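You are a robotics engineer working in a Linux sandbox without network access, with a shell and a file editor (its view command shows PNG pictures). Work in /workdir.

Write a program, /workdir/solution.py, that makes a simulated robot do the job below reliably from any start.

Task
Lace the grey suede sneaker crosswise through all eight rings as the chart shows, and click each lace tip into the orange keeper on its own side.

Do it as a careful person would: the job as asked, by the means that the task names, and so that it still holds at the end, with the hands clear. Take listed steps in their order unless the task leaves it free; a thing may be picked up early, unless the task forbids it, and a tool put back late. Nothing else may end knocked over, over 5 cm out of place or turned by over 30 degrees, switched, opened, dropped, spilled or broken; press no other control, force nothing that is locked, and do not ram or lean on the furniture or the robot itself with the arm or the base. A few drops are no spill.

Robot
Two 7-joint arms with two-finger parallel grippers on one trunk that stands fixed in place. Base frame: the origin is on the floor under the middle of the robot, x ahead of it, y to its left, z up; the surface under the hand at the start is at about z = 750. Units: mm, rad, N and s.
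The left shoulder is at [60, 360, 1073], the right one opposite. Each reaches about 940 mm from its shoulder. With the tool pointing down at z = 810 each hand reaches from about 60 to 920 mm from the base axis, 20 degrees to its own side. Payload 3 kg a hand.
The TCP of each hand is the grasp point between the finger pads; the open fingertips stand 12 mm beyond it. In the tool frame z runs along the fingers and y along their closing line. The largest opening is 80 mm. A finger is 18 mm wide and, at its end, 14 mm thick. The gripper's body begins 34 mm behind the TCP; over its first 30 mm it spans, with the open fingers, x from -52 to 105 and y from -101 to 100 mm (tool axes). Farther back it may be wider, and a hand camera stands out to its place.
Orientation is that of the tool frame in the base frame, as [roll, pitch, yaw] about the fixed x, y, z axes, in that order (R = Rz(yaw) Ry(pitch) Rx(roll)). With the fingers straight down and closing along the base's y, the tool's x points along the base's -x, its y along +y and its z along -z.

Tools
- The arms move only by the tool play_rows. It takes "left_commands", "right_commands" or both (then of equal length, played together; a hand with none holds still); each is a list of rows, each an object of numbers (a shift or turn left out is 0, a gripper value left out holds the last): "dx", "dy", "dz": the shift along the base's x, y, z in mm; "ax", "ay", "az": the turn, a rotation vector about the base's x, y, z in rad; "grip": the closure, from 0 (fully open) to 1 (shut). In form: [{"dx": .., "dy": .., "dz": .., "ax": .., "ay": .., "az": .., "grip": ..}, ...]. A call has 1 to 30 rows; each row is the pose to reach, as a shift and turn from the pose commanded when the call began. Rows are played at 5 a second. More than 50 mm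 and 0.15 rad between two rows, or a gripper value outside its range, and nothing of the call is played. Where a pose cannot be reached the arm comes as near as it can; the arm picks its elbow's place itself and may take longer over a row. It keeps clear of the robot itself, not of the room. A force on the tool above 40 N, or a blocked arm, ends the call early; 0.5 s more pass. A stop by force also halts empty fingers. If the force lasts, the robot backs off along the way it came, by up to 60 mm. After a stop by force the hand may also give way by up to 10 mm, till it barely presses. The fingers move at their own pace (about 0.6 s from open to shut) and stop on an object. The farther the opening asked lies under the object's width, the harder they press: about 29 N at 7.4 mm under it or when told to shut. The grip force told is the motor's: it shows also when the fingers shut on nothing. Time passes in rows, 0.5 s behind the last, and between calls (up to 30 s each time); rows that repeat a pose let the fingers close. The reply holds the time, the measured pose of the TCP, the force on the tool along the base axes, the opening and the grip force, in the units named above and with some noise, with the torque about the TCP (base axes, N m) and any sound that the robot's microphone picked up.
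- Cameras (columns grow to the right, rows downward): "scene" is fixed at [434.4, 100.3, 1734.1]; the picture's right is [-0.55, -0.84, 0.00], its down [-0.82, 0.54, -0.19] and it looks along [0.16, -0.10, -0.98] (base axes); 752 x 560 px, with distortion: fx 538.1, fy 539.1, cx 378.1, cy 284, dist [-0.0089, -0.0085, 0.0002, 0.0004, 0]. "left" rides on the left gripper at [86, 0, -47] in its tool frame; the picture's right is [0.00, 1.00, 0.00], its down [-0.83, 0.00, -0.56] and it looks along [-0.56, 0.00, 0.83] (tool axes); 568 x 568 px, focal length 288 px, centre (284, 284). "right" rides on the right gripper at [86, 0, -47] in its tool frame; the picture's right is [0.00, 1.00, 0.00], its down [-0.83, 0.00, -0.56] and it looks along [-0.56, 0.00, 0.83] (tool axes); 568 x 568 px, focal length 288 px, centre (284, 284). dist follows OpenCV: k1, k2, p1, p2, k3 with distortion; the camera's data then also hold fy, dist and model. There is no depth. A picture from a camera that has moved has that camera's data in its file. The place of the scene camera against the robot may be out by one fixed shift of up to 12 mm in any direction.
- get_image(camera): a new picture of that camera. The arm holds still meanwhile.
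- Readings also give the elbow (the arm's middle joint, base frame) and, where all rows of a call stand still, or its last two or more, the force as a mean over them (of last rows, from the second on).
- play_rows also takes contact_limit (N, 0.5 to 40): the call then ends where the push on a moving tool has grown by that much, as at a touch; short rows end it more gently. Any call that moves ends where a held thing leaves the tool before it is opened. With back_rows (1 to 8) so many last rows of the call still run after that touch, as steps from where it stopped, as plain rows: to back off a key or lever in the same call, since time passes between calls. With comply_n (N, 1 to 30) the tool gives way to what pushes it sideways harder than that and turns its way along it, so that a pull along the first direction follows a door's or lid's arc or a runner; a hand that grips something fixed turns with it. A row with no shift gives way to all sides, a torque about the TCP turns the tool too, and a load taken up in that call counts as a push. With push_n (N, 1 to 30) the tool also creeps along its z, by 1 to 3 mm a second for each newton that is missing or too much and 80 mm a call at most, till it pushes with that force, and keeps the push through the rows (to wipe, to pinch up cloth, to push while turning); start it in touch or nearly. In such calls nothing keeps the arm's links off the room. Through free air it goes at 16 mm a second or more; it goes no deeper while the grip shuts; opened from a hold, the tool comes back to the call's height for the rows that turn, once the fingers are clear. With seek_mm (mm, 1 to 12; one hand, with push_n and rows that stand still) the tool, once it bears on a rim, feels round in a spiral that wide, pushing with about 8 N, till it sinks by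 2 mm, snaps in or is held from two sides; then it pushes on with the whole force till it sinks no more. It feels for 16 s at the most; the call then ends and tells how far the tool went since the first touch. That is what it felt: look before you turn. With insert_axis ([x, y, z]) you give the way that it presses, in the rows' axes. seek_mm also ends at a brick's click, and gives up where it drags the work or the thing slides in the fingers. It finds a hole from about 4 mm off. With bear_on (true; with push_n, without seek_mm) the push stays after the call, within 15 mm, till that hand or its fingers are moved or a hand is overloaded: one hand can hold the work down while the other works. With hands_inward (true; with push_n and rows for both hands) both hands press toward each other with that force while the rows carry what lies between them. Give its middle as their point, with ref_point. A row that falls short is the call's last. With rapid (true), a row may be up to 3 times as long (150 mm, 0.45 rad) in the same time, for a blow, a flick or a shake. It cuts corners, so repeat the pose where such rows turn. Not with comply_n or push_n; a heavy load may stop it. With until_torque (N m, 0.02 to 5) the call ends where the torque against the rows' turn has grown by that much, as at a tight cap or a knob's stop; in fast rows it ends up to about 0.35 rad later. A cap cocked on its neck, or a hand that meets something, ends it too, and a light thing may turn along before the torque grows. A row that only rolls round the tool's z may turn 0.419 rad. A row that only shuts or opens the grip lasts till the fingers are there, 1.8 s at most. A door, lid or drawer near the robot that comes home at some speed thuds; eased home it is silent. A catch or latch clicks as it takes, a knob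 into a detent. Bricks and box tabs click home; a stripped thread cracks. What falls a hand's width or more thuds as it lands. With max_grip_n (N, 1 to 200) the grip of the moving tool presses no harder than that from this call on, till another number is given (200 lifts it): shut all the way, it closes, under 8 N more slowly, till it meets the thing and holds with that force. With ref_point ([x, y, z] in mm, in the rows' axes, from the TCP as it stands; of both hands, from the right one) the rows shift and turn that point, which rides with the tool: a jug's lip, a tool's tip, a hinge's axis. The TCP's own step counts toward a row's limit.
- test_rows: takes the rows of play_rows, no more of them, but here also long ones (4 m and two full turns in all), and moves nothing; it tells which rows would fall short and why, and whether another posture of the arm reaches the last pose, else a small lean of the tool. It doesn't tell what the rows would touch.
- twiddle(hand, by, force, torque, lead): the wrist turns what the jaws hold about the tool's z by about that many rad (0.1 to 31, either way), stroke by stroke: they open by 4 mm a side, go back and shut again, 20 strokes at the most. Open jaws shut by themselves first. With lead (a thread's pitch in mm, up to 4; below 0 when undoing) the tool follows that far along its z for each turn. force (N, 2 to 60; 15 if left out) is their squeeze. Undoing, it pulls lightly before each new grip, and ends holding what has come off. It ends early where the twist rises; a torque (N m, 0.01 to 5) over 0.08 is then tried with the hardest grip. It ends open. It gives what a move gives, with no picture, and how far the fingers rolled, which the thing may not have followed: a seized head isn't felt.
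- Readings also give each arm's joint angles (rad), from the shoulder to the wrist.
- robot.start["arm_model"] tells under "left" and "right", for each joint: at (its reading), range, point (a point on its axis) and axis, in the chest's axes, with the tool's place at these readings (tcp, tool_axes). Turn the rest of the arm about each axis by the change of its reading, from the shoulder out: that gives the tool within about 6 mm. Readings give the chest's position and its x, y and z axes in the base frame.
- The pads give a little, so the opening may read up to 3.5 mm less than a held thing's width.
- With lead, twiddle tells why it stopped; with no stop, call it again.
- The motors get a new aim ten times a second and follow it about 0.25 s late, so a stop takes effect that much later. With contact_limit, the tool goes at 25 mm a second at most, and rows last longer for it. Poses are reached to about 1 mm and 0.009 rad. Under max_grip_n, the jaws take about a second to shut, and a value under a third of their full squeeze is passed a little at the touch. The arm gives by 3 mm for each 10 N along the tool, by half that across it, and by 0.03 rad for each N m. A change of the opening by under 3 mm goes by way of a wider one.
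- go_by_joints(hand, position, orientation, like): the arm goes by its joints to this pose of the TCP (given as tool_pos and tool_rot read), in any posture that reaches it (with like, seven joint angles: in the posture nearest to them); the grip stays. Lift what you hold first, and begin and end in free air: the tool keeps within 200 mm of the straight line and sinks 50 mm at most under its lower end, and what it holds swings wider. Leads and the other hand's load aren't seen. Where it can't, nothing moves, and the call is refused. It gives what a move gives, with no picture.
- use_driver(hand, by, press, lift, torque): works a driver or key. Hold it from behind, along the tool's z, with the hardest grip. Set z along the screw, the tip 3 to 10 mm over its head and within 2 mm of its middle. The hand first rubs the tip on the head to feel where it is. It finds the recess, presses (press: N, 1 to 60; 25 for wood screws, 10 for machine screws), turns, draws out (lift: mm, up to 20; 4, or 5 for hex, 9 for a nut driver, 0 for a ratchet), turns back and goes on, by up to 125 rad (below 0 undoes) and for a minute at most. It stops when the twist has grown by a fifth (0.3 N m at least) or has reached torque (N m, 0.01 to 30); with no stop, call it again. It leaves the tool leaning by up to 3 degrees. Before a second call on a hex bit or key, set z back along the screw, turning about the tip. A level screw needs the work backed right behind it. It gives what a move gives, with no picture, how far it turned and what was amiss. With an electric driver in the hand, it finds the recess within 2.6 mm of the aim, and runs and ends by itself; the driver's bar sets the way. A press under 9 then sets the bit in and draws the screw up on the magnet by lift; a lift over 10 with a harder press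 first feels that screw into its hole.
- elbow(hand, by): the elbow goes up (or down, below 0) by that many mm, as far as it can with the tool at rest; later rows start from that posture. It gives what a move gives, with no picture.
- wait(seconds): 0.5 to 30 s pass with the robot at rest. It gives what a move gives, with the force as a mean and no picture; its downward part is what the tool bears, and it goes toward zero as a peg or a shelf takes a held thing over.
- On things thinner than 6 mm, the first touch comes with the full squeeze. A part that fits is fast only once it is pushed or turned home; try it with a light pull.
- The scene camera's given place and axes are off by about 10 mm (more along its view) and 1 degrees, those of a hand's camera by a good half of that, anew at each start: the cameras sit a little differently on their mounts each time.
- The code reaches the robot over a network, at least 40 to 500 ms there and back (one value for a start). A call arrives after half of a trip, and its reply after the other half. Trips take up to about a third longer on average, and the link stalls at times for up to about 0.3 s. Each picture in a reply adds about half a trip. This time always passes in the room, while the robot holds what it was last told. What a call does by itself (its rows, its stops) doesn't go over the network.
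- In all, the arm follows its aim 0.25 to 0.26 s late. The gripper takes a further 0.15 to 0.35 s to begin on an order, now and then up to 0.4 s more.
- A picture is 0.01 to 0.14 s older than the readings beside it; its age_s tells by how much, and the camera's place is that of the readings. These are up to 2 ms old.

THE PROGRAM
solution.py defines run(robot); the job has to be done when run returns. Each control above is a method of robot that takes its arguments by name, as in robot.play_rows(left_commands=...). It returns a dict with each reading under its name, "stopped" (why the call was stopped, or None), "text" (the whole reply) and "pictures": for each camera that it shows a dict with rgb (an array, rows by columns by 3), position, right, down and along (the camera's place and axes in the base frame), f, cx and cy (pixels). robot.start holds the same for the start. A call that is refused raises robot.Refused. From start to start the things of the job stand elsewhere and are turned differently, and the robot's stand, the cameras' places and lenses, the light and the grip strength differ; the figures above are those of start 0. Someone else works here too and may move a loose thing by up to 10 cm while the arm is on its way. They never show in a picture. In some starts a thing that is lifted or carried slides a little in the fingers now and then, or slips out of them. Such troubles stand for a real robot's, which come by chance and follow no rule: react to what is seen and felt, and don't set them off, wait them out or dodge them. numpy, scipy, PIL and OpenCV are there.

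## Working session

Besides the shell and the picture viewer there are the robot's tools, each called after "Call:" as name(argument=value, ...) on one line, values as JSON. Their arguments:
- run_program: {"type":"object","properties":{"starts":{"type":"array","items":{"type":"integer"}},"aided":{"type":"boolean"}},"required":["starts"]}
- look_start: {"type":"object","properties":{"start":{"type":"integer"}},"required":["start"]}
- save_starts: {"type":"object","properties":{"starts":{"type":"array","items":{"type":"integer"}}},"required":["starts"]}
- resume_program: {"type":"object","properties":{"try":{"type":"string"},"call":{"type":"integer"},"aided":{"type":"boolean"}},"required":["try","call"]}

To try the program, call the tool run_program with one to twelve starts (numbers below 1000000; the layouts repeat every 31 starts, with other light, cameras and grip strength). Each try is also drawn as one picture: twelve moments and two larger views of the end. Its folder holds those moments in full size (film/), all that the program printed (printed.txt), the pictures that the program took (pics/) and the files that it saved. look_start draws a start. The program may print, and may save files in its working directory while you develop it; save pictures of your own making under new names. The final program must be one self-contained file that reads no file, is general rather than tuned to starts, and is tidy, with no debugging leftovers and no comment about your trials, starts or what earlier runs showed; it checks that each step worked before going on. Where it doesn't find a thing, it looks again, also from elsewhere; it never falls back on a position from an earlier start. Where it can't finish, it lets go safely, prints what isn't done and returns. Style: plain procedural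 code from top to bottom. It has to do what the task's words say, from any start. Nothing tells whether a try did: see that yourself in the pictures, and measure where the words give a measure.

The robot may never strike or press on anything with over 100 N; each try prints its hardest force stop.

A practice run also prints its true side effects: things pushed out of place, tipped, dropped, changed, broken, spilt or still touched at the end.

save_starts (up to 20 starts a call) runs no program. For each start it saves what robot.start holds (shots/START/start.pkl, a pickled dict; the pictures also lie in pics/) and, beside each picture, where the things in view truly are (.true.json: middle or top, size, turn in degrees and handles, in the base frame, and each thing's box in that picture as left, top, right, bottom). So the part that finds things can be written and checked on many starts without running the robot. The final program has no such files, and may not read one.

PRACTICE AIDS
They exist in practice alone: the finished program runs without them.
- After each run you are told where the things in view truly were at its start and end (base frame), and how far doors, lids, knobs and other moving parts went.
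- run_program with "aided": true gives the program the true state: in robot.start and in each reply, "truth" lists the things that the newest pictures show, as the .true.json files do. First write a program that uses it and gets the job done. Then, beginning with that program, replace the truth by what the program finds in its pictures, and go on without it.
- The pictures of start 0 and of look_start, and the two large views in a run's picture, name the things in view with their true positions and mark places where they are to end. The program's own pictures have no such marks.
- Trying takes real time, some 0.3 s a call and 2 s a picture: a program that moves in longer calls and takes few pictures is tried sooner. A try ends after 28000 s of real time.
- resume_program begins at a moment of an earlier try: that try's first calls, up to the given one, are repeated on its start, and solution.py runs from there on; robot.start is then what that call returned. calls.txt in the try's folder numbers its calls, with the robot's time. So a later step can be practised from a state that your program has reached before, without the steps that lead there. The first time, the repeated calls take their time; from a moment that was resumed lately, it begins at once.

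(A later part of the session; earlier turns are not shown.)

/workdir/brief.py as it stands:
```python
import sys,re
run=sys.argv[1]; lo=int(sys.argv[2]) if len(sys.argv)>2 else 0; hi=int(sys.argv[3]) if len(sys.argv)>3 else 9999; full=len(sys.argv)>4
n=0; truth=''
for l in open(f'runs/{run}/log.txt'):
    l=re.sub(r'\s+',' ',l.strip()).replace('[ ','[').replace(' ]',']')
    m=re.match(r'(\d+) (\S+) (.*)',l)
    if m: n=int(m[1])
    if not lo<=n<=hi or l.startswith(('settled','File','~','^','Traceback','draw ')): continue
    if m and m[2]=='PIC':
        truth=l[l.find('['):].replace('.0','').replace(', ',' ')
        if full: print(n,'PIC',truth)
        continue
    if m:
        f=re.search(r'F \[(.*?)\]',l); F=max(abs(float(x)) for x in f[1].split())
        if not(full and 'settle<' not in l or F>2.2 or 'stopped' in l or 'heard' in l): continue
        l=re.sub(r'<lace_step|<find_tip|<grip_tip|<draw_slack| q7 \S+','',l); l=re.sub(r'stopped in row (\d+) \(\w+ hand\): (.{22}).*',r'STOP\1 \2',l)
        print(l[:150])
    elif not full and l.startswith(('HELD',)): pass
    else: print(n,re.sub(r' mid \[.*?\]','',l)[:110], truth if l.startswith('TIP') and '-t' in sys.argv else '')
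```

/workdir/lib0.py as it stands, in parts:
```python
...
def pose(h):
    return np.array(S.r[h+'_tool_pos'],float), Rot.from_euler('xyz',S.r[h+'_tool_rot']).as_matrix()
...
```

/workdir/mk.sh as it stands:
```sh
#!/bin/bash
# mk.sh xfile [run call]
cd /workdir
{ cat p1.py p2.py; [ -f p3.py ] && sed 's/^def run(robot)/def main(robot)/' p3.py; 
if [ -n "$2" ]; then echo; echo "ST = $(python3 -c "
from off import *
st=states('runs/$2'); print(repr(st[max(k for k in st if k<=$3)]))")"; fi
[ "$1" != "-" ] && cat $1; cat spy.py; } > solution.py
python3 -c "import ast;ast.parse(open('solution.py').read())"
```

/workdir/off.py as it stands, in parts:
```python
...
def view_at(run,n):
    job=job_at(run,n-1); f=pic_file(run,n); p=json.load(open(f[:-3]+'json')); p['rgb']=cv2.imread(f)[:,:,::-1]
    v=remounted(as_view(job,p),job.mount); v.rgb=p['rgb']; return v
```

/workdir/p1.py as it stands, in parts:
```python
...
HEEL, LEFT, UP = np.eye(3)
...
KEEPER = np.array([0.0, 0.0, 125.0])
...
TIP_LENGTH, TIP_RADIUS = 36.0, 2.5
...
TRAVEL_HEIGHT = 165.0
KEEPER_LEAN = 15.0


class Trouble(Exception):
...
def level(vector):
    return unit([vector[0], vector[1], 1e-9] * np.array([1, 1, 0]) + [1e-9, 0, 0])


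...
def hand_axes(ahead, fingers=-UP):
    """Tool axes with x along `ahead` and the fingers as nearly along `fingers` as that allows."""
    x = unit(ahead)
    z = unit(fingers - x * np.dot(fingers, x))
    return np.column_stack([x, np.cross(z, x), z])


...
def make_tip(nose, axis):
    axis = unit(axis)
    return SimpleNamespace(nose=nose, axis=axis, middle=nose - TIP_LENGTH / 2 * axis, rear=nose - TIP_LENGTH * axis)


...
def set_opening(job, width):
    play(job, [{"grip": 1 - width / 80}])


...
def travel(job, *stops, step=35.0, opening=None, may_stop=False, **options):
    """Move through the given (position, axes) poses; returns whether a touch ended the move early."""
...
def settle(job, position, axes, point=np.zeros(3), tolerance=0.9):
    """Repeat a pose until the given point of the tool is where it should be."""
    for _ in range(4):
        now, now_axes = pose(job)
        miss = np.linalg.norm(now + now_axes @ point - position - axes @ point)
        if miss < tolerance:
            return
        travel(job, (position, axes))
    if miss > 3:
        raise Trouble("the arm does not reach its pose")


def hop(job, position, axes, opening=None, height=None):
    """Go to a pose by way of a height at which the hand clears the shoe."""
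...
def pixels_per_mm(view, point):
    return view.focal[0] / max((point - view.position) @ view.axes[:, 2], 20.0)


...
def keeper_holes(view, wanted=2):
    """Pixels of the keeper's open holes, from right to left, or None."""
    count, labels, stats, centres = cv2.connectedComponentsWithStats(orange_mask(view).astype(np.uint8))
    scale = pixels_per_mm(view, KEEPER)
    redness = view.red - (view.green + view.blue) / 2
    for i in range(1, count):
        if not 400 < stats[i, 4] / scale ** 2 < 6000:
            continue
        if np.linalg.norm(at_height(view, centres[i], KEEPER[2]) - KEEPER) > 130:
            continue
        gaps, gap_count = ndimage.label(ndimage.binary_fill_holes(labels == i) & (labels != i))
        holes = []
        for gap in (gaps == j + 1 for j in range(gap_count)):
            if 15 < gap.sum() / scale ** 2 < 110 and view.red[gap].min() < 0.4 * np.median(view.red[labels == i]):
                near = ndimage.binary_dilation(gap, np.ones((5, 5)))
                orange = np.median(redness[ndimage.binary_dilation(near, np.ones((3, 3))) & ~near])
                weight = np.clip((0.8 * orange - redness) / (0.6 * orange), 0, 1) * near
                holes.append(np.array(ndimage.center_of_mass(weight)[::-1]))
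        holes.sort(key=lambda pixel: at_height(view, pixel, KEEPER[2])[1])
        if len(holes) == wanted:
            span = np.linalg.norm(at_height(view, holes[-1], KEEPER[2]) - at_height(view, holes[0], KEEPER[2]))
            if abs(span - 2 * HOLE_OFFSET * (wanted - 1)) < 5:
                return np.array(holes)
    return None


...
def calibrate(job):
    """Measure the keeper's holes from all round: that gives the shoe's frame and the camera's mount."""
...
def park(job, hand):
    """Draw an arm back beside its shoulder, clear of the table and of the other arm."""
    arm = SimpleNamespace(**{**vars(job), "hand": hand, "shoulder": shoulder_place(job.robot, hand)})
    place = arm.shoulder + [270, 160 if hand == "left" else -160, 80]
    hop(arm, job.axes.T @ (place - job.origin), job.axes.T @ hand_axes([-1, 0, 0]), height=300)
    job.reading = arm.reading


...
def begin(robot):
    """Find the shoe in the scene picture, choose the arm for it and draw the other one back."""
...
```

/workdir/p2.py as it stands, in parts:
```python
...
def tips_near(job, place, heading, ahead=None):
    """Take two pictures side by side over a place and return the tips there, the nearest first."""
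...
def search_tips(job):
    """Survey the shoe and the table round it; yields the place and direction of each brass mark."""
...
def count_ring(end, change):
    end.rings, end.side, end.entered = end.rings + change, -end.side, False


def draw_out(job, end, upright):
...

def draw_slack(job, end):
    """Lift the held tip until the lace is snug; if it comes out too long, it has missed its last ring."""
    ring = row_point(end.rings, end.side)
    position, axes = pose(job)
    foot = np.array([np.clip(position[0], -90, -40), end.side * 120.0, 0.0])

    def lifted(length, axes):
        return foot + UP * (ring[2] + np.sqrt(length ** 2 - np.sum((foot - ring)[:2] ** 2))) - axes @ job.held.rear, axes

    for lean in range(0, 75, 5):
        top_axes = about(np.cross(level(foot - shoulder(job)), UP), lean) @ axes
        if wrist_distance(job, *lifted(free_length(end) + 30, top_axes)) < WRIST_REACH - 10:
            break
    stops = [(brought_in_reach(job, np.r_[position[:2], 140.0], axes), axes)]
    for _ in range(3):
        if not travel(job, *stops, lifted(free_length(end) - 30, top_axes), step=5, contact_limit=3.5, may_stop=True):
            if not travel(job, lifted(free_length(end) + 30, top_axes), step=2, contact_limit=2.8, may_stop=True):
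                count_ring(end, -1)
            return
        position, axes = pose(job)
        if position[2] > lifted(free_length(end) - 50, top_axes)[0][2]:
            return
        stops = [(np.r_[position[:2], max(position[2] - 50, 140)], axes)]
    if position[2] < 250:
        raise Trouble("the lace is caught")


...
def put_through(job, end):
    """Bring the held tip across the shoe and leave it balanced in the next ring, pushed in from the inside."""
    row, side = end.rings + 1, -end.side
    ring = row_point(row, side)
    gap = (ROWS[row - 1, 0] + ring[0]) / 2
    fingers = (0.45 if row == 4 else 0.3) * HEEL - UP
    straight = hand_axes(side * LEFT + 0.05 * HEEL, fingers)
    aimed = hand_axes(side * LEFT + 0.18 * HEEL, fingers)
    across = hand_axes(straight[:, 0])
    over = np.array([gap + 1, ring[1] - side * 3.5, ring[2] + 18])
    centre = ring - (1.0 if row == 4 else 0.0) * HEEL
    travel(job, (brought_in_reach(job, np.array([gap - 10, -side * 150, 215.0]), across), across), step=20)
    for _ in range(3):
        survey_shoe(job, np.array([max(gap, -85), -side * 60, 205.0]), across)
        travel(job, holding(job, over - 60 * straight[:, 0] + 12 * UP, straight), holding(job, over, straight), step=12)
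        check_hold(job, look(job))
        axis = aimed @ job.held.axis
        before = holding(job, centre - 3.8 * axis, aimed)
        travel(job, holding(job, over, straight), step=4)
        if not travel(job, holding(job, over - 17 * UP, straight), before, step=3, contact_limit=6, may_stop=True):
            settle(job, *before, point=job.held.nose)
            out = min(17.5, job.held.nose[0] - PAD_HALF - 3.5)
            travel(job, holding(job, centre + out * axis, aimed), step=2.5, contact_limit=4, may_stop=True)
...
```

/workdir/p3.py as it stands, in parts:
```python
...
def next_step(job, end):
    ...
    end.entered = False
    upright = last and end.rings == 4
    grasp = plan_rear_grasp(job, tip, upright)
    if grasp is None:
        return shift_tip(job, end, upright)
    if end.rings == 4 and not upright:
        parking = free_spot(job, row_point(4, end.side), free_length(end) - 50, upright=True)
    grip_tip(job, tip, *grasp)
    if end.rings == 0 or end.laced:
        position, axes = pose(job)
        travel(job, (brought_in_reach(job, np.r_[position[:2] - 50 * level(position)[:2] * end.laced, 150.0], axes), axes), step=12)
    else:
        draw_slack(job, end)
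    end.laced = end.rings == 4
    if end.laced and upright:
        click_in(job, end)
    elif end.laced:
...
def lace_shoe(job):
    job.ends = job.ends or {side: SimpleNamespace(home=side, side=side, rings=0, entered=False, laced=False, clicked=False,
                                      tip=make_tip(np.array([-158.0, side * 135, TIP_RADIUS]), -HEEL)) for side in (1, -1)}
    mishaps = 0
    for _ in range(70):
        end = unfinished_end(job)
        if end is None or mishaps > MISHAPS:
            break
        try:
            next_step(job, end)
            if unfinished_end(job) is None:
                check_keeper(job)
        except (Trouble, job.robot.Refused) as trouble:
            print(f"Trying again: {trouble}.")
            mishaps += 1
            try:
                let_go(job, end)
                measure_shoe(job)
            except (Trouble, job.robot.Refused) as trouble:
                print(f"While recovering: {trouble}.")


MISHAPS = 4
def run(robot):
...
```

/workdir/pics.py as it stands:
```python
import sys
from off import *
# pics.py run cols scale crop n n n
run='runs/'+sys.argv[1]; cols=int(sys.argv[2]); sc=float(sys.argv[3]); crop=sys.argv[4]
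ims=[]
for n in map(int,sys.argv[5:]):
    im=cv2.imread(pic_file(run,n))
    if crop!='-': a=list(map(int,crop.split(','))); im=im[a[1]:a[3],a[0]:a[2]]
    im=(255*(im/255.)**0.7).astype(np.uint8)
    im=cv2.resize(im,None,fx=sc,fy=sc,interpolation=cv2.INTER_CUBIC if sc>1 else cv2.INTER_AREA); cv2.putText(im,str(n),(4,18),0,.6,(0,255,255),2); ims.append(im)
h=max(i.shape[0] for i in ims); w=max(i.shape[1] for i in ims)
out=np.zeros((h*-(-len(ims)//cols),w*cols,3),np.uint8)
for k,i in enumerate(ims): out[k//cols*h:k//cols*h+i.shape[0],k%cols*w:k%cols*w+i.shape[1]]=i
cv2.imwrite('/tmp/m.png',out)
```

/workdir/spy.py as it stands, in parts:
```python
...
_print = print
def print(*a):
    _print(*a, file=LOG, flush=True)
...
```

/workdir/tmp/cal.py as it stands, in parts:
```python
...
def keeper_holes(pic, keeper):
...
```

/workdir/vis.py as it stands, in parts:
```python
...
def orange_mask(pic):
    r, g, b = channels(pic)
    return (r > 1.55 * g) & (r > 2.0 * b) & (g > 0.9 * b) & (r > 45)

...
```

View /workdir/runs/016_start21/film.png

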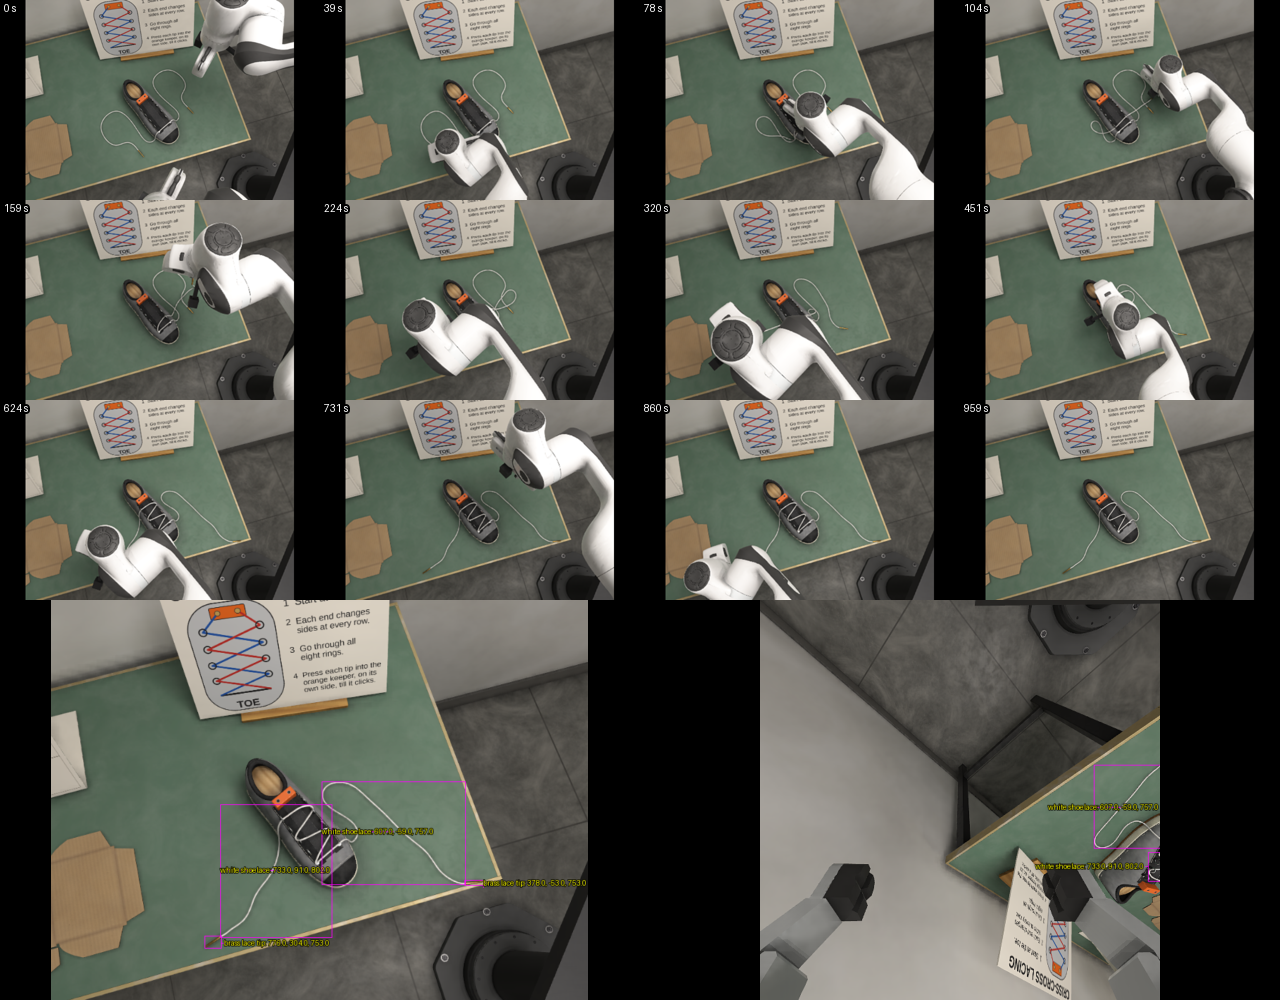

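```bash
cd /workdir && cat > trk.py <<'E'
import sys,re,ast,numpy as np
# when do the tips move (truth), per run
for run in sys.argv[1:]:
    print('==',run); last=None; tags=[]
    for l in open(f'runs/{run}/log.txt'):
        m=re.match(r'(\d+) PIC (\S*) (\[.*\])',l)
        if m:
            t=ast.literal_eval(m[3])
            if len(t)==2:
                b=np.array(t[1][0])
                if last is None or np.linalg.norm(b-last)>8: print(m[1],b,'after',tags[-6:],'A',t[0][0]); last=b
            tags=[]
        else:
            m=re.match(r'(\d+) t\d+ (\S+)',l)
            if m:
                tg=m[2].split('<')[-1]
                if not tags or tags[-1]!=tg: tags.append(tg)
E
python3 trk.py 016_start21 016_start17 016_start9 016_start7 016_start25 | cut -c1-170; grep -m1 -B3 "40 N" runs/016_start17/log.txt | cut -c1-260
```

```text
== 016_start21
3 [-127. -142.    3.] after ['begin', 'calibrate'] A [-128.0, 128.0, 3.0]
5 [-134. -133.    3.] after ['calibrate'] A [-135.0, 137.0, 3.0]
125 [-173. -128.    2.] after ['draw_out', 'grip_tip', 'draw_out', 'lay_down', 'draw_out', 'find_tip'] A [-69.0, 140.0, 2.0]
144 [-216. -121.    2.] after ['shift_tip', 'grip_tip', 'shift_tip', 'lay_down', 'shift_tip', 'find_tip'] A [-76.0, 215.0, 2.0]
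162 [-273. -149.    2.] after ['grip_tip', 'draw_slack', 'put_through'] A [-64.0, 42.0, 194.0]
204 [-281. -153.    2.] after ['grip_tip', 'draw_slack', 'put_through'] A [-36.0, -48.0, 195.0]
206 [-291. -158.    2.] after ['put_through'] A [-39.0, 5.0, 122.0]
215 [-316. -169.    2.] after ['put_through'] A [-37.0, -47.0, 195.0]
224 [-329. -174.    2.] after ['put_through', 'find_tip'] A [-25.0, 26.0, 102.0]
241 [-357. -187.    2.] after ['draw_out', 'grip_tip', 'draw_out', 'lay_down', 'draw_out', 'find_tip'] A [-24.0, 149.0, 2.0]
== 016_start17
3 [-126. -115.    3.] after ['begin', 'calibrate'] A [-110.0, 154.0, 3.0]
5 [-141. -141.    3.] after ['calibrate'] A [-134.0, 129.0, 3.0]
106 [-191. -132.    3.] after ['draw_out', 'grip_tip', 'draw_out', 'lay_down', 'draw_out', 'find_tip'] A [-81.0, 139.0, 3.0]
122 [-303. -165.    3.] after ['grip_tip', 'draw_slack', 'put_through'] A [-66.0, 45.0, 196.0]
== 016_start9
3 [-134. -167.    3.] after ['begin', 'calibrate'] A [-146.0, 103.0, 3.0]
5 [-133. -128.    3.] after ['calibrate'] A [-127.0, 142.0, 3.0]
19 [-139. -134.    3.] after ['find_tip'] A [-139.0, 136.0, 3.0]
105 [-192. -135.    3.] after ['draw_out', 'grip_tip', 'draw_out', 'lay_down', 'draw_out', 'find_tip'] A [-72.0, 142.0, 3.0]
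109 [-208. -135.    3.] after ['find_tip'] A [-71.0, 143.0, 3.0]
113 [-222. -133.    3.] after ['find_tip'] A [-66.0, 143.0, 3.0]
129 [-299. -172.    3.] after ['grip_tip', 'draw_slack', 'put_through'] A [-64.0, 42.0, 193.0]
== 016_start7
3 [-120. -170.    3.] after ['begin', 'calibrate'] A [-135.0, 100.0, 3.0]
5 [-143. -126.    3.] after ['calibrate'] A [-140.0, 144.0, 3.0]
20 [-140. -135.    3.] after ['find_tip'] A [-139.0, 135.0, 3.0]
139 [-183. -134.    3.] after ['grip_tip', 'draw_slack', 'put_through'] A [-83.0, -44.0, 194.0]
167 [-205. -130.    3.] after ['draw_out', 'grip_tip', 'draw_out', 'lay_down', 'draw_out', 'find_tip'] A [-75.0, 142.0, 3.0]
184 [-234. -131.    3.] after ['grip_tip', 'draw_slack', 'put_through'] A [-64.0, 47.0, 193.0]
== 016_start25
3 [-164. -134.    3.] after ['begin', 'calibrate'] A [-159.0, 137.0, 3.0]
5 [-130. -138.    3.] after ['calibrate'] A [-144.0, 133.0, 3.0]
20 [-140. -134.    3.] after ['find_tip'] A [-140.0, 136.0, 3.0]
24 t35 settle<settle<grip_tip p [-124.3  134.8   28.1] az 156 F [-0.9  0.7  0.4] w 21.0 q7 0.04  
   settled [-0.3 -0.1  1. ] [-0.2 -0.  -0.3]
25 t37 grip_tip<grip_tip p [-126.2  134.7   14.5] az 156 F [-0.3 -0.7 -0.6] w 21.0 q7 0.06  
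26 t38 grip_tip<grip_tip p [-124.3  134.3   12.7] az 156 F [-0.6 -0.2  1.1] w 21.0 q7 0.06 stopped in row 3 (left hand): the force on the tool passed its limit at 40 N (the readings are from after the stop); the commanded pose is now the measured one ['stops s
```

```bash
cd /workdir && cat > x4.py <<'E'

def main(robot):
    job = begin(robot)
    calibrate(job)
    set_opening(job, 4.2)
    def probe(u, v, axes, z0, z1):
        hop(job, np.array([u, v, z0]), axes, height=z0 if pose(job)[0][2] < 140 else None)
        settle(job, np.array([u, v, z0]), axes)
        t = travel(job, (np.array([u, v, z1]), axes), step=1.5, contact_limit=2.0, may_stop=True)
        p = pose(job)[0]
        travel(job, (np.array([u, v, z0]), axes), step=8)
        return p if t else p * np.nan
    for lean in (0.0, 0.3, 0.45, 0.6):
        axes = hand_axes(LEFT + 0.18 * HEEL, lean * HEEL - UP)
        out = [probe(u, -7, axes, 128., 100.) for u in (-54, -48, -43, -38, -34)]
        _print(lean, [(round(float(p[0]), 1), round(float(p[2]), 1)) for p in out])
E
./mk.sh x4.py
```

```text
(no output)
```

Call:
run_program(starts=[12,3,7], aided=true)

```text
start 12: the program ran to its end; ended at 79 s after 49 calls; force stops 0; side effects: none; picture: runs/017_start12/film.png
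truly, at the start (base frame, mm): white shoelace middle [736.0, -109.0, 757.0]; brass lace tip middle [706.0, -6.0, 753.0], turned -157.0 degrees; white shoelace middle [510.0, -204.0, 757.0]; brass lace tip middle [457.0, -110.0, 753.0], turned -157.0 degrees; grey suede sneaker middle [619.0, -147.0, 812.0], turned -157.0 degrees
truly, at the end (base frame, mm): white shoelace middle [736.0, -109.0, 757.0]; brass lace tip middle [706.0, -6.0, 753.0], turned -157.0 degrees; white shoelace middle [510.0, -204.0, 757.0]; brass lace tip middle [457.0, -110.0, 753.0], turned -157.0 degrees; grey suede sneaker middle [619.0, -147.0, 812.0], turned -157.0 degrees; lacing chart middle [885.0, -312.0, 892.0], turned -126.0 degrees
in calibrate
    raise Trouble("the keeper could not be measured")
<run_path>.Trouble: the keeper could not be measured

calls 49 cpu 2

start 3: the program ran to its end; ended at 77 s after 49 calls; force stops 0; side effects: none; picture: runs/017_start3/film.png
truly, at the start (base frame, mm): white shoelace middle [754.0, 68.0, 757.0]; brass lace tip middle [674.0, 139.0, 753.0], turned -125.0 degrees; white shoelace middle [614.0, -134.0, 757.0]; brass lace tip middle [519.0, -83.0, 753.0], turned -125.0 degrees; grey suede sneaker middle [676.0, -27.0, 812.0], turned -125.0 degrees
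truly, at the end (base frame, mm): white shoelace middle [754.0, 68.0, 757.0]; brass lace tip middle [674.0, 139.0, 753.0], turned -125.0 degrees; white shoelace middle [614.0, -134.0, 757.0]; brass lace tip middle [519.0, -83.0, 753.0], turned -125.0 degrees; grey suede sneaker middle [676.0, -27.0, 812.0], turned -125.0 degrees; lacing chart middle [937.0, -199.0, 892.0], turned -136.0 degrees
in calibrate
    raise Trouble("the keeper could not be measured")
<run_path>.Trouble: the keeper could not be measured

calls 49 cpu 2

start 7: the program ran to its end; ended at 160 s after 109 calls; force stops 0; side effects: none; picture: runs/017_start7/film.png
truly, at the start (base frame, mm): white shoelace middle [712.0, -110.0, 757.0]; brass lace tip middle [637.0, -34.0, 753.0], turned -129.0 degrees; white shoelace middle [559.0, -302.0, 757.0]; brass lace tip middle [468.0, -245.0, 753.0], turned -129.0 degrees; grey suede sneaker middle [628.0, -200.0, 812.0], turned -129.0 degrees
truly, at the end (base frame, mm): white shoelace middle [712.0, -110.0, 757.0]; brass lace tip middle [637.0, -34.0, 753.0], turned -129.0 degrees; white shoelace middle [559.0, -302.0, 757.0]; brass lace tip middle [468.0, -245.0, 753.0], turned -129.0 degrees; grey suede sneaker middle [628.0, -200.0, 812.0], turned -129.0 degrees; lacing chart middle [875.0, -382.0, 892.0], turned -147.0 degrees
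0.0 [(-55.0, 112.0), (-49.2, 113.8), (-42.0, 116.1), (-38.2, 117.2), (-34.3, 118.1)]
0.3 [(-53.2, 108.3), (-48.2, 110.3), (-42.4, 111.9), (-39.1, 112.9), (-33.7, 114.4)]
0.45 [(-54.1, 108.3), (-49.3, 110.1), (-42.2, 112.8), (-38.0, 114.4), (-33.7, 116.0)]
0.6 [(-54.8, 110.0), (-49.4, 111.9), (-44.2, 114.1), (-38.7, 116.1), (-34.1, 117.5)]
calls 109 cpu 1
```

```bash
cd /workdir && cat > /tmp/c.py <<'E'
import sys; sys.path.insert(0,'/workdir')
from off import *
for run in ('runs/017_start12','runs/017_start3','runs/017_start7'):
    ns=[int(l.split()[0]) for l in open(f'{run}/log.txt') if ' PIC ' in l[:10]][:8]
    for n in ns:
        v=view_at(run,n); h=keeper_holes(v)
        count, labels, stats, centres = cv2.connectedComponentsWithStats(orange_mask(v).astype(np.uint8))
        scale = pixels_per_mm(v, KEEPER); info=[]
        for i in range(1,count):
            if 400 < stats[i, 4] / scale ** 2 < 6000:
                gaps, gc = ndimage.label(ndimage.binary_fill_holes(labels == i) & (labels != i))
                info.append([(round((gaps==j+1).sum()/scale**2), round(float(v.red[gaps==j+1].min()/np.median(v.red[labels==i])),2)) for j in range(gc) if (gaps==j+1).sum()/scale**2>3])
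        print(run[-7:],n,h is not None,info)
E
python3 /tmp/c.py; python3 pics.py 017_start12 4 0.55 - 3 5 7 9 11 13 15 17; python3 brief.py 016_start25 42 73 f | cut -c1-130
```

```text
start12 3 True [[(37, 0.31), (32, 0.29)], [(58, 0.79)]]
start12 5 True [[(38, 0.29), (31, 0.28)]]
start12 7 True [[(49, 0.13), (36, 0.1)], [(22, 0.71)]]
start12 9 True [[(43, 0.15), (33, 0.16)]]
start12 11 True [[(34, 0.27), (31, 0.26)], [(54, 0.74)]]
start12 13 False [[(52, 0.53), (49, 0.4)]]
start12 15 False [[(45, 0.4), (38, 0.4)]]
start12 17 False [[(52, 0.32), (46, 0.58)]]
_start3 3 False [[(22, 0.44), (21, 0.44)], [(42, 0.85)]]
_start3 5 True [[(31, 0.32), (30, 0.3)]]
_start3 7 True [[(46, 0.15), (36, 0.13)]]
_start3 9 True [[(40, 0.06), (30, 0.11)]]
_start3 11 True [[(27, 0.34), (24, 0.33)], [(44, 0.8)]]
_start3 13 True [[(45, 0.17), (40, 0.29)]]
_start3 15 False [[(41, 0.13), (34, 0.4)]]
_start3 17 False [[(43, 0.08), (38, 0.46)]]
_start7 3 True [[(41, 0.22), (34, 0.2)]]
_start7 5 True [[(37, 0.24), (26, 0.22)]]
_start7 7 True [[(44, 0.16), (50, 0.39)], []]
_start7 9 True [[(43, 0.3), (40, 0.16)]]
_start7 11 True [[(36, 0.17), (29, 0.16)], [(45, 0.78)]]
_start7 13 True [[(48, 0.15), (34, 0.14)]]
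_start7 15 True [[(41, 0.02), (31, 0.12)]]
_start7 17 True [[(39, 0.07), (35, 0.14)], []]
42 t96 grip_tip p [-257.8 122.4 12.8] az 175 F [0.2 0.2 -0.3] w 13.5
43 t98 grip_tip p [-257.8 122.4 12.9] az 175 F [0.2 -1.3 0.4] w 4.7
44 t99 grip_tip p [-257.8 122.4 12.9] az 175 F [-0.1 0.6 0.3] w 4.3
44 HELD [32.7 0. 9.3] [100. 0. 3.] 
45 t102 p [-257.2 122.5 150.9] az 175 F [-0.1 0.3 -0.1] w 4.3
46 t106 put_through p [-124.8 145.3 214.9] az -88 F [-0.4 0.3 0.6] w 4.3
47 t108 survey_shoe<put_through p [-85. 59.7 203.8] az -87 F [0.2 0.3 0.1] w 4.3
48 PIC [([-85 46 194] 90) ([-140 -134 3] 90)]
48 shoe [0.1 0.1 0.] -0.00 0.1 
49 t113 put_through p [-118.3 8.6 108.1] az -87 F [-0.3 -0.2 -0.4] w 4.3
50 PIC [([-114 -5 98] 90) ([-140 -134 3] 90)]
50 hold [2. 0.4 3.3] -0.75 cost 1.3 
51 t115 put_through p [-118.2 9.8 105.6] az -87 F [-0.1 0.8 0.6] w 4.3
52 t117 put_through p [-112.8 9.5 87.7] az -80 F [0.2 0.3 -0.1] w 4.3
53 t120 put_through p [-109.8 -5.6 88.8] az -80 F [0.6 -0.4 0.8] w 4.3 STOP8 the force on the tool 
54 t122 put_through p [-113.2 10. 87.] az -79 F [-0.8 0.1 -0.7] w 4.3
55 t124 put_through p [-121.9 8.3 116.3] az -79 F [-0.1 0.6 -0.8] w 4.3
56 t126 survey_shoe<put_through p [-85. 59.4 204.1] az -87 F [0.2 0.7 -0.7] w 4.3
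57 PIC [([-85 45 193] 90) ([-140 -134 3] 90)]
57 shoe [-0.2 0.2 0.] -0.04 0.4 
58 t130 put_through p [-119.2 10.1 106.7] az -87 F [-0.6 0.4 -0.5] w 4.3
59 PIC [([-115 -4 96] 90) ([-140 -134 3] 90)]
59 hold [1.5 0.3 2.1] -1.0609756097560976 cost 0.6 
60 t132 put_through p [-119. 11.7 104.5] az -87 F [-0.3 0.1 0.1] w 4.3
61 t135 put_through p [-113.3 10.7 86.2] az -80 F [0.5 -0.6 0.7] w 4.3
62 t137 put_through p [-112.2 4.8 85.9] az -80 F [0.2 -0.6 0.1] w 4.3 STOP5 the force on the tool 
63 t138 put_through p [-114.6 10.6 85.9] az -80 F [0.5 0.7 -0.8] w 4.3
64 t140 put_through p [-122.4 8.9 115.4] az -80 F [-0.1 0. -0.5] w 4.3
65 t143 survey_shoe<put_through p [-84.7 60.1 205.] az -87 F [0.3 0.3 0.4] w 4.3
66 PIC [([-84 46 194] 91) ([-140 -134 3] 90)]
66 shoe [0. -0.4 0.] 0.39 1.1 
67 t148 put_through p [-119.5 11.9 104.5] az -87 F [-0.9 0.5 -0.8] w 4.3
68 PIC [([-116 -2 94] 91) ([-141 -133 3] 90)]
68 hold [0.6 0.1 0.4] -0.5568181818181818 cost 0.1 
69 t149 put_through p [-119.6 11.8 104.3] az -87 F [0.2 1.2 -0.3] w 4.3
70 t152 put_through p [-114.6 11.1 85.7] az -80 F [-0.7 0.4 0.1] w 4.3
71 t154 put_through p [-112.2 4.2 87.2] az -80 F [0.7 0.8 1.2] w 4.3 STOP5 the force on the tool 
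72 t155 put_through p [-114.7 10.6 85.5] az -80 F [0.4 -0.4 0.5] w 4.3
73 t157 put_through p [-123.7 9.5 114.4] az -80 F [-0.4 0.1 -0.1] w 4.3
73 Trying again: the tip does not go through the ring. 
```

View /tmp/m.png

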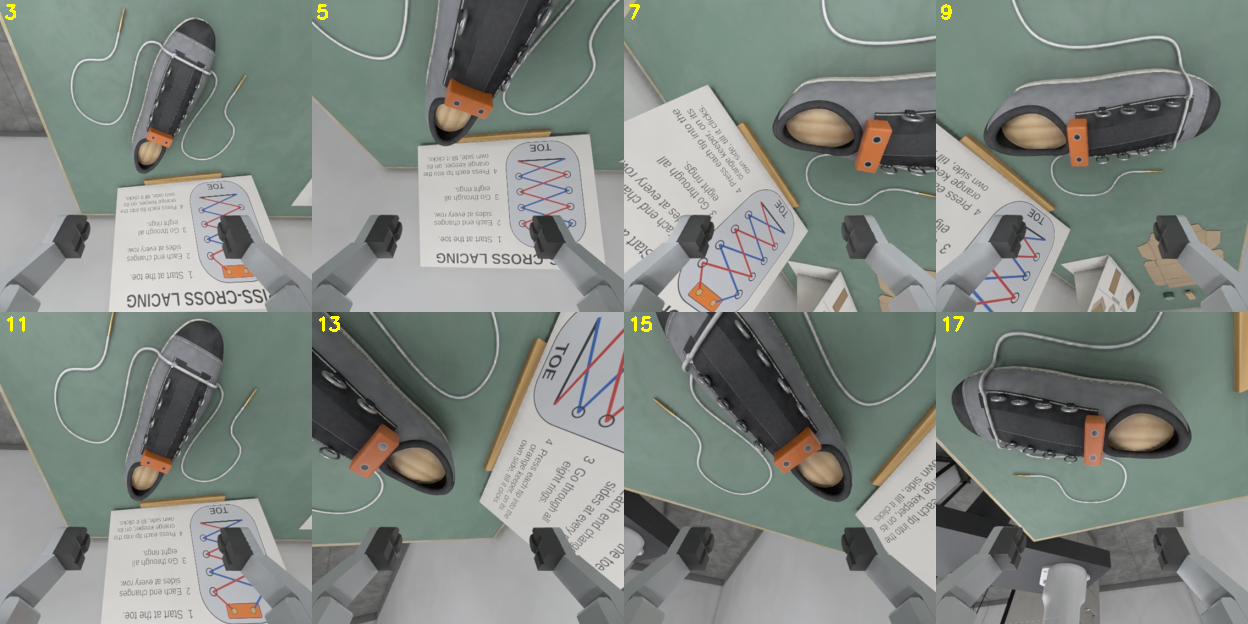

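```bash
cd /workdir && cp p1.py p2.py p3.py old/ 2>/dev/null; python3 - <<'E'
import re
p1=open('p1.py').read(); p2=open('p2.py').read(); p3=open('p3.py').read()
def rep(s,a,b):
    assert s.count(a)==1,(s.count(a),a); return s.replace(a,b)
p1=rep(p1,"view.red[gap].min() < 0.4 * np.median","view.red[gap].min() < 0.7 * np.median")
p1=rep(p1,"KEEPER_LEAN = 15.0\n","KEEPER_LEAN = 15.0\nRING_DIP = 0.25\n")
p1=rep(p1,'''        if miss < tolerance:
            return
        travel(job, (position, axes))
''','''        if miss < tolerance or np.linalg.norm(job.reading[job.hand + "_force"]) > 3:
            break
        travel(job, (position, axes))
''')
p2=rep(p2,'''    straight = hand_axes(side * LEFT + 0.05 * HEEL, fingers)
    aimed = hand_axes(side * LEFT + 0.18 * HEEL, fingers)
    across = hand_axes(straight[:, 0])
''','''    straight = hand_axes(side * LEFT + 0.05 * HEEL - RING_DIP * UP, fingers)
    aimed = hand_axes(side * LEFT + 0.18 * HEEL - RING_DIP * UP, fingers)
    across = hand_axes(level(straight[:, 0]))
''')
p2=rep(p2,"fingers = (0.45 if row == 4 else 0.3) * HEEL - UP","fingers = (0.42 if row == 4 else 0.3) * HEEL - UP")
p2=rep(p2,"over - 60 * straight[:, 0] + 12 * UP","over - 60 * across[:, 0] + 12 * UP")
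p2=rep(p2,'''    end.rings, end.side, end.entered = end.rings + change, -end.side, False
''','''    end.rings, end.side, end.entered = end.rings + change, -end.side, False
    end.snug = False
''')
p3=rep(p3,'''    if end.rings == 0 or end.laced:''','''    if end.rings in (0, 1, 3) or end.snug:''')
p3=rep(p3,'''        draw_slack(job, end)
''','''        draw_slack(job, end)
        end.snug = True
''')
p3=rep(p3,"entered=False, laced=False,","entered=False, snug=False, laced=False,")
open('p1.py','w').write(p1); open('p2.py','w').write(p2); open('p3.py','w').write(p3)
E
cat > x5.py <<'E'

def main(robot):
    job = begin(robot)
    calibrate(job)
    job.ends = {side: SimpleNamespace(home=side, side=side, rings=0, entered=False, snug=False, laced=False, clicked=False,
                                      tip=make_tip(np.array([-158.0, side * 135, TIP_RADIUS]), -HEEL)) for side in (1, -1)}
    seen = []
    for found in search_tips(job):
        for place, direction in found:
            if all(np.linalg.norm(place - s) > 40 for s in seen) and len(seen) < 6:
                seen.append(place)
                try:
                    print('   MARK', place, [(t.middle, round(t.length)) for t in tips_near(job, place, np.zeros(3), direction * np.sign(direction[1] * place[1] + 1e-9))])
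                except Trouble as t: print('   MARK', place, t)
    lace_shoe(job)
    park(job, job.hand)
    _print([(e.rings, e.clicked) for e in job.ends.values()])
E
sed -i 's/^MISHAPS = 4/MISHAPS = 2/' p3.py; ./mk.sh x5.py
```

```text
(no output)
```

Call:
run_program(starts=[0,7,21,9,12,17,25,3], aided=true)

```text
start 0: the program ran to its end; ended at 979 s after 563 calls; force stops 0; side effects: none; picture: runs/018_start0/film.png
truly, at the start (base frame, mm): white shoelace middle [752.0, 16.0, 757.0]; brass lace tip middle [714.0, 116.0, 753.0], turned -153.0 degrees; white shoelace middle [534.0, -96.0, 757.0]; brass lace tip middle [474.0, -7.0, 753.0], turned -153.0 degrees; grey suede sneaker middle [639.0, -31.0, 812.0], turned -153.0 degrees; lacing chart middle [812.0, -266.0, 892.0], turned -125.0 degrees
truly, at the end (base frame, mm): white shoelace middle [677.0, 46.0, 814.0]; brass lace tip middle [795.0, 241.0, 753.0], turned 170.0 degrees; white shoelace middle [558.0, -55.0, 813.0]; brass lace tip middle [343.0, -155.0, 753.0], turned 83.0 degrees
truly, parts that move: brown card box lid flap turns from 90 (shut) to 0 (open) degrees: 0 at the start, 0 to 0 on the way, 0 at the end; brown card box lid turns from 90 (shut) to 0 (open) degrees: 0 at the start, 0 to 0 on the way, 0 at the end; brown card box right lid wing turns from 90 (shut) to 0 (open) degrees: 0 at the start, 0 to 0 on the way, 0 at the end; brown card box left lid wing turns from 90 (shut) to 0 (open) degrees: 0 at the start, 0 to 0 on the way, 0 at the end; brown card box back wall turns from 90 (shut) to 0 (open) degrees: -0 at the start, -0 to -0 on the way, -0 at the end; brown card box left back ear turns from 90 (shut) to 0 (open) degrees: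 0 at the start, 0 to 0 on the way, 0 at the end; brown card box right back ear turns from 90 (shut) to 0 (open) degrees: 0 at the start, 0 to 0 on the way, 0 at the end; brown card box right side turns from 90 (shut) to 0 (open) degrees: 0 at the start, 0 to 0 on the way, 0 at the end
[(4, False), (4, False)]
calls 563 cpu 7

start 7: the program ran to its end; ended at 503 s after 293 calls; force stops 0; side effects: none; picture: runs/018_start7/film.png
truly, at the start (base frame, mm): white shoelace middle [712.0, -110.0, 757.0]; brass lace tip middle [637.0, -34.0, 753.0], turned -129.0 degrees; white shoelace middle [559.0, -302.0, 757.0]; brass lace tip middle [468.0, -245.0, 753.0], turned -129.0 degrees; grey suede sneaker middle [628.0, -200.0, 812.0], turned -129.0 degrees
truly, at the end (base frame, mm): white shoelace middle [632.0, -162.0, 818.0]; brass lace tip middle [728.0, -99.0, 753.0], turned 136.0 degrees; white shoelace middle [559.0, -302.0, 757.0]; brass lace tip middle [468.0, -245.0, 753.0], turned -129.0 degrees
truly, parts that move: brown card box lid flap turns from 90 (shut) to 0 (open) degrees: 0 at the start, 0 to 0 on the way, 0 at the end; brown card box right lid wing turns from 90 (shut) to 0 (open) degrees: 0 at the start, 0 to 0 on the way, 0 at the end; brown card box lid turns from 90 (shut) to 0 (open) degrees: 0 at the start, 0 to 0 on the way, 0 at the end; brown card box right back ear turns from 90 (shut) to 0 (open) degrees: 0 at the start, 0 to 0 on the way, 0 at the end; brown card box left lid wing turns from 90 (shut) to 0 (open) degrees: 0 at the start, 0 to 0 on the way, 0 at the end; brown card box back wall turns from 90 (shut) to 0 (open) degrees: -0 at the start, -0 to -0 on the way, -0 at the end
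[(4, False), (0, False)]
calls 293 cpu 4

start 21: the program ran to its end; ended at 1172 s after 586 calls; force stops 0; side effects: none; picture: runs/018_start21/film.png
truly, at the start (base frame, mm): white shoelace middle [787.0, 132.0, 757.0]; brass lace tip middle [691.0, 179.0, 753.0], turned -110.0 degrees; white shoelace middle [705.0, -99.0, 757.0]; brass lace tip middle [600.0, -75.0, 753.0], turned -110.0 degrees; grey suede sneaker middle [737.0, 20.0, 812.0], turned -110.0 degrees; lacing chart middle [926.0, -256.0, 892.0], turned -142.0 degrees
truly, at the end (base frame, mm): white shoelace middle [736.0, 89.0, 813.0]; brass lace tip middle [764.0, 309.0, 753.0], turned -16.0 degrees; white shoelace middle [696.0, -43.0, 815.0]; brass lace tip middle [582.0, -243.0, 753.0], turned -34.0 degrees
truly, parts that move: brown card box lid flap turns from 90 (shut) to 0 (open) degrees: 0 at the start, 0 to 0 on the way, 0 at the end; brown card box right lid wing turns from 90 (shut) to 0 (open) degrees: 0 at the start, 0 to 0 on the way, 0 at the end; brown card box lid turns from 90 (shut) to 0 (open) degrees: 0 at the start, 0 to 0 on the way, 0 at the end; brown card box left lid wing turns from 90 (shut) to 0 (open) degrees: 0 at the start, 0 to 0 on the way, 0 at the end; brown card box right back ear turns from 90 (shut) to 0 (open) degrees: 0 at the start, 0 to 0 on the way, 0 at the end; brown card box back wall turns from 90 (shut) to 0 (open) degrees: -0 at the start, -0 to -0 on the way, -0 at the end; brown card box left back ear turns from 90 (shut) to 0 (open) degrees: 0 at the start, 0 to 0 on the way, 0 at the end; brown card box left side turns from 90 (shut) to 0 (open) degrees: 0 at the start, 0 to 0 on the way, 0 at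 the end
[(4, False), (4, False)]
calls 586 cpu 8

start 9: the program ran to its end; ended at 348 s after 198 calls; force stops 0; side effects: none; picture: runs/018_start9/film.png
truly, at the start (base frame, mm): white shoelace middle [793.0, 112.0, 757.0]; brass lace tip middle [716.0, 186.0, 753.0], turned -127.0 degrees; white shoelace middle [645.0, -84.0, 757.0]; brass lace tip middle [552.0, -29.0, 753.0], turned -127.0 degrees; grey suede sneaker middle [711.0, 20.0, 812.0], turned -127.0 degrees
truly, at the end (base frame, mm): white shoelace middle [730.0, 95.0, 780.0]; brass lace tip middle [784.0, 107.0, 753.0], turned 148.0 degrees; white shoelace middle [645.0, -84.0, 757.0]; brass lace tip middle [552.0, -29.0, 753.0], turned -127.0 degrees
truly, parts that move: brown card box lid flap turns from 90 (shut) to 0 (open) degrees: 0 at the start, 0 to 0 on the way, 0 at the end; brown card box right lid wing turns from 90 (shut) to 0 (open) degrees: 0 at the start, 0 to 0 on the way, 0 at the end; brown card box lid turns from 90 (shut) to 0 (open) degrees: 0 at the start, 0 to 0 on the way, 0 at the end; brown card box left lid wing turns from 90 (shut) to 0 (open) degrees: 0 at the start, 0 to 0 on the way, 0 at the end; brown card box right back ear turns from 90 (shut) to 0 (open) degrees: 0 at the start, 0 to 0 on the way, 0 at the end; brown card box back wall turns from 90 (shut) to 0 (open) degrees: -0 at the start, -0 to -0 on the way, -0 at the end
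[(2, False), (0, False)]
calls 198 cpu 3

start 12: the program ran to its end; ended at 1208 s after 586 calls; force stops 0; side effects: none; picture: runs/018_start12/film.png
truly, at the start (base frame, mm): white shoelace middle [736.0, -109.0, 757.0]; brass lace tip middle [706.0, -6.0, 753.0], turned -157.0 degrees; white shoelace middle [510.0, -204.0, 757.0]; brass lace tip middle [457.0, -110.0, 753.0], turned -157.0 degrees; grey suede sneaker middle [619.0, -147.0, 812.0], turned -157.0 degrees
truly, at the end (base frame, mm): white shoelace middle [652.0, -69.0, 813.0]; brass lace tip middle [704.0, 151.0, 753.0], turned -179.0 degrees; white shoelace middle [570.0, -168.0, 804.0]; brass lace tip middle [407.0, -209.0, 753.0], turned -70.0 degrees
truly, parts that move: brown card box lid flap turns from 90 (shut) to 0 (open) degrees: 0 at the start, 0 to 0 on the way, 0 at the end; brown card box lid turns from 90 (shut) to 0 (open) degrees: 0 at the start, 0 to 0 on the way, 0 at the end; brown card box right lid wing turns from 90 (shut) to 0 (open) degrees: 0 at the start, 0 to 0 on the way, 0 at the end; brown card box left lid wing turns from 90 (shut) to 0 (open) degrees: 0 at the start, 0 to 0 on the way, 0 at the end; brown card box back wall turns from 90 (shut) to 0 (open) degrees: -0 at the start, -0 to -0 on the way, -0 at the end; brown card box right back ear turns from 90 (shut) to 0 (open) degrees: 0 at the start, 0 to 0 on the way, 0 at the end; brown card box left back ear turns from 90 (shut) to 0 (open) degrees: 0 at the start, 0 to 0 on the way, 0 at the end; brown card box right side turns from 90 (shut) to 0 (open) degrees: 0 at the start, 0 to 0 on the way, 0 at the end
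[(4, False), (4, False)]
calls 586 cpu 7

start 17: the program ran to its end; ended at 435 s after 251 calls; force stops 0; side effects: none; picture: runs/018_start17/film.png
truly, at the start (base frame, mm): white shoelace middle [615.0, -61.0, 757.0]; brass lace tip middle [526.0, -1.0, 753.0], turned -117.0 degrees; white shoelace middle [502.0, -279.0, 757.0]; brass lace tip middle [402.0, -241.0, 753.0], turned -117.0 degrees; lacing chart middle [762.0, -403.0, 892.0], turned -139.0 degrees; grey suede sneaker middle [550.0, -166.0, 812.0], turned -117.0 degrees
truly, at the end (base frame, mm): white shoelace middle [549.0, -85.0, 804.0]; brass lace tip middle [558.0, -193.0, 805.0], turned -161.0 degrees; white shoelace middle [509.0, -267.0, 757.0]; brass lace tip middle [402.0, -241.0, 753.0], turned -117.0 degrees
truly, parts that move: brown card box lid flap turns from 90 (shut) to 0 (open) degrees: 0 at the start, 0 to 0 on the way, 0 at the end; brown card box right lid wing turns from 90 (shut) to 0 (open) degrees: 0 at the start, 0 to 0 on the way, 0 at the end; brown card box lid turns from 90 (shut) to 0 (open) degrees: 0 at the start, 0 to 0 on the way, 0 at the end; brown card box left lid wing turns from 90 (shut) to 0 (open) degrees: 0 at the start, 0 to 0 on the way, 0 at the end
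[(2, False), (0, False)]
calls 251 cpu 5

start 25: the program ran to its end; ended at 515 s after 250 calls; force stops 0; side effects: none; picture: runs/018_start25/film.png
truly, at the start (base frame, mm): white shoelace middle [807.0, -174.0, 757.0]; brass lace tip middle [777.0, -71.0, 753.0], turned -157.0 degrees; white shoelace middle [581.0, -270.0, 757.0]; brass lace tip middle [528.0, -177.0, 753.0], turned -157.0 degrees; grey suede sneaker middle [690.0, -213.0, 812.0], turned -157.0 degrees
truly, at the end (base frame, mm): white shoelace middle [685.0, -180.0, 818.0]; brass lace tip middle [723.0, -218.0, 852.0], turned 116.0 degrees; white shoelace middle [581.0, -270.0, 757.0]; brass lace tip middle [528.0, -177.0, 753.0], turned -157.0 degrees
truly, parts that move: brown card box lid flap turns from 90 (shut) to 0 (open) degrees: 0 at the start, 0 to 0 on the way, 0 at the end; brown card box lid turns from 90 (shut) to 0 (open) degrees: 0 at the start, 0 to 0 on the way, 0 at the end; brown card box left lid wing turns from 90 (shut) to 0 (open) degrees: 0 at the start, 0 to 0 on the way, 0 at the end; brown card box right lid wing turns from 90 (shut) to 0 (open) degrees: 0 at the start, 0 to 0 on the way, 0 at the end; brown card box right back ear turns from 90 (shut) to 0 (open) degrees: 0 at the start, 0 to 0 on the way, 0 at the end
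[(3, False), (0, False)]
calls 250 cpu 4

start 3: the program ran to its end; ended at 572 s after 278 calls; force stops 0; side effects: none; picture: runs/018_start3/film.png
truly, at the start (base frame, mm): white shoelace middle [754.0, 68.0, 757.0]; brass lace tip middle [674.0, 139.0, 753.0], turned -125.0 degrees; white shoelace middle [614.0, -134.0, 757.0]; brass lace tip middle [519.0, -83.0, 753.0], turned -125.0 degrees; grey suede sneaker middle [676.0, -27.0, 812.0], turned -125.0 degrees
truly, at the end (base frame, mm): white shoelace middle [705.0, 86.0, 781.0]; brass lace tip middle [837.0, 272.0, 753.0], turned -166.0 degrees; white shoelace middle [614.0, -134.0, 757.0]; brass lace tip middle [519.0, -83.0, 753.0], turned -126.0 degrees
truly, parts that move: brown card box lid flap turns from 90 (shut) to 0 (open) degrees: 0 at the start, 0 to 0 on the way, 0 at the end; brown card box right lid wing turns from 90 (shut) to 0 (open) degrees: 0 at the start, 0 to 0 on the way, 0 at the end; brown card box lid turns from 90 (shut) to 0 (open) degrees: 0 at the start, 0 to 0 on the way, 0 at the end; brown card box left lid wing turns from 90 (shut) to 0 (open) degrees: 0 at the start, 0 to 0 on the way, 0 at the end; brown card box back wall turns from 90 (shut) to 0 (open) degrees: -0 at the start, -0 to -0 on the way, -0 at the end; brown card box right back ear turns from 90 (shut) to 0 (open) degrees: 0 at the start, 0 to 0 on the way, 0 at the end; brown card box left back ear turns from 90 (shut) to 0 (open) degrees: 0 at the start, 0 to 0 on the way, 0 at the end
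[(2, False), (0, False)]
calls 278 cpu 4
```

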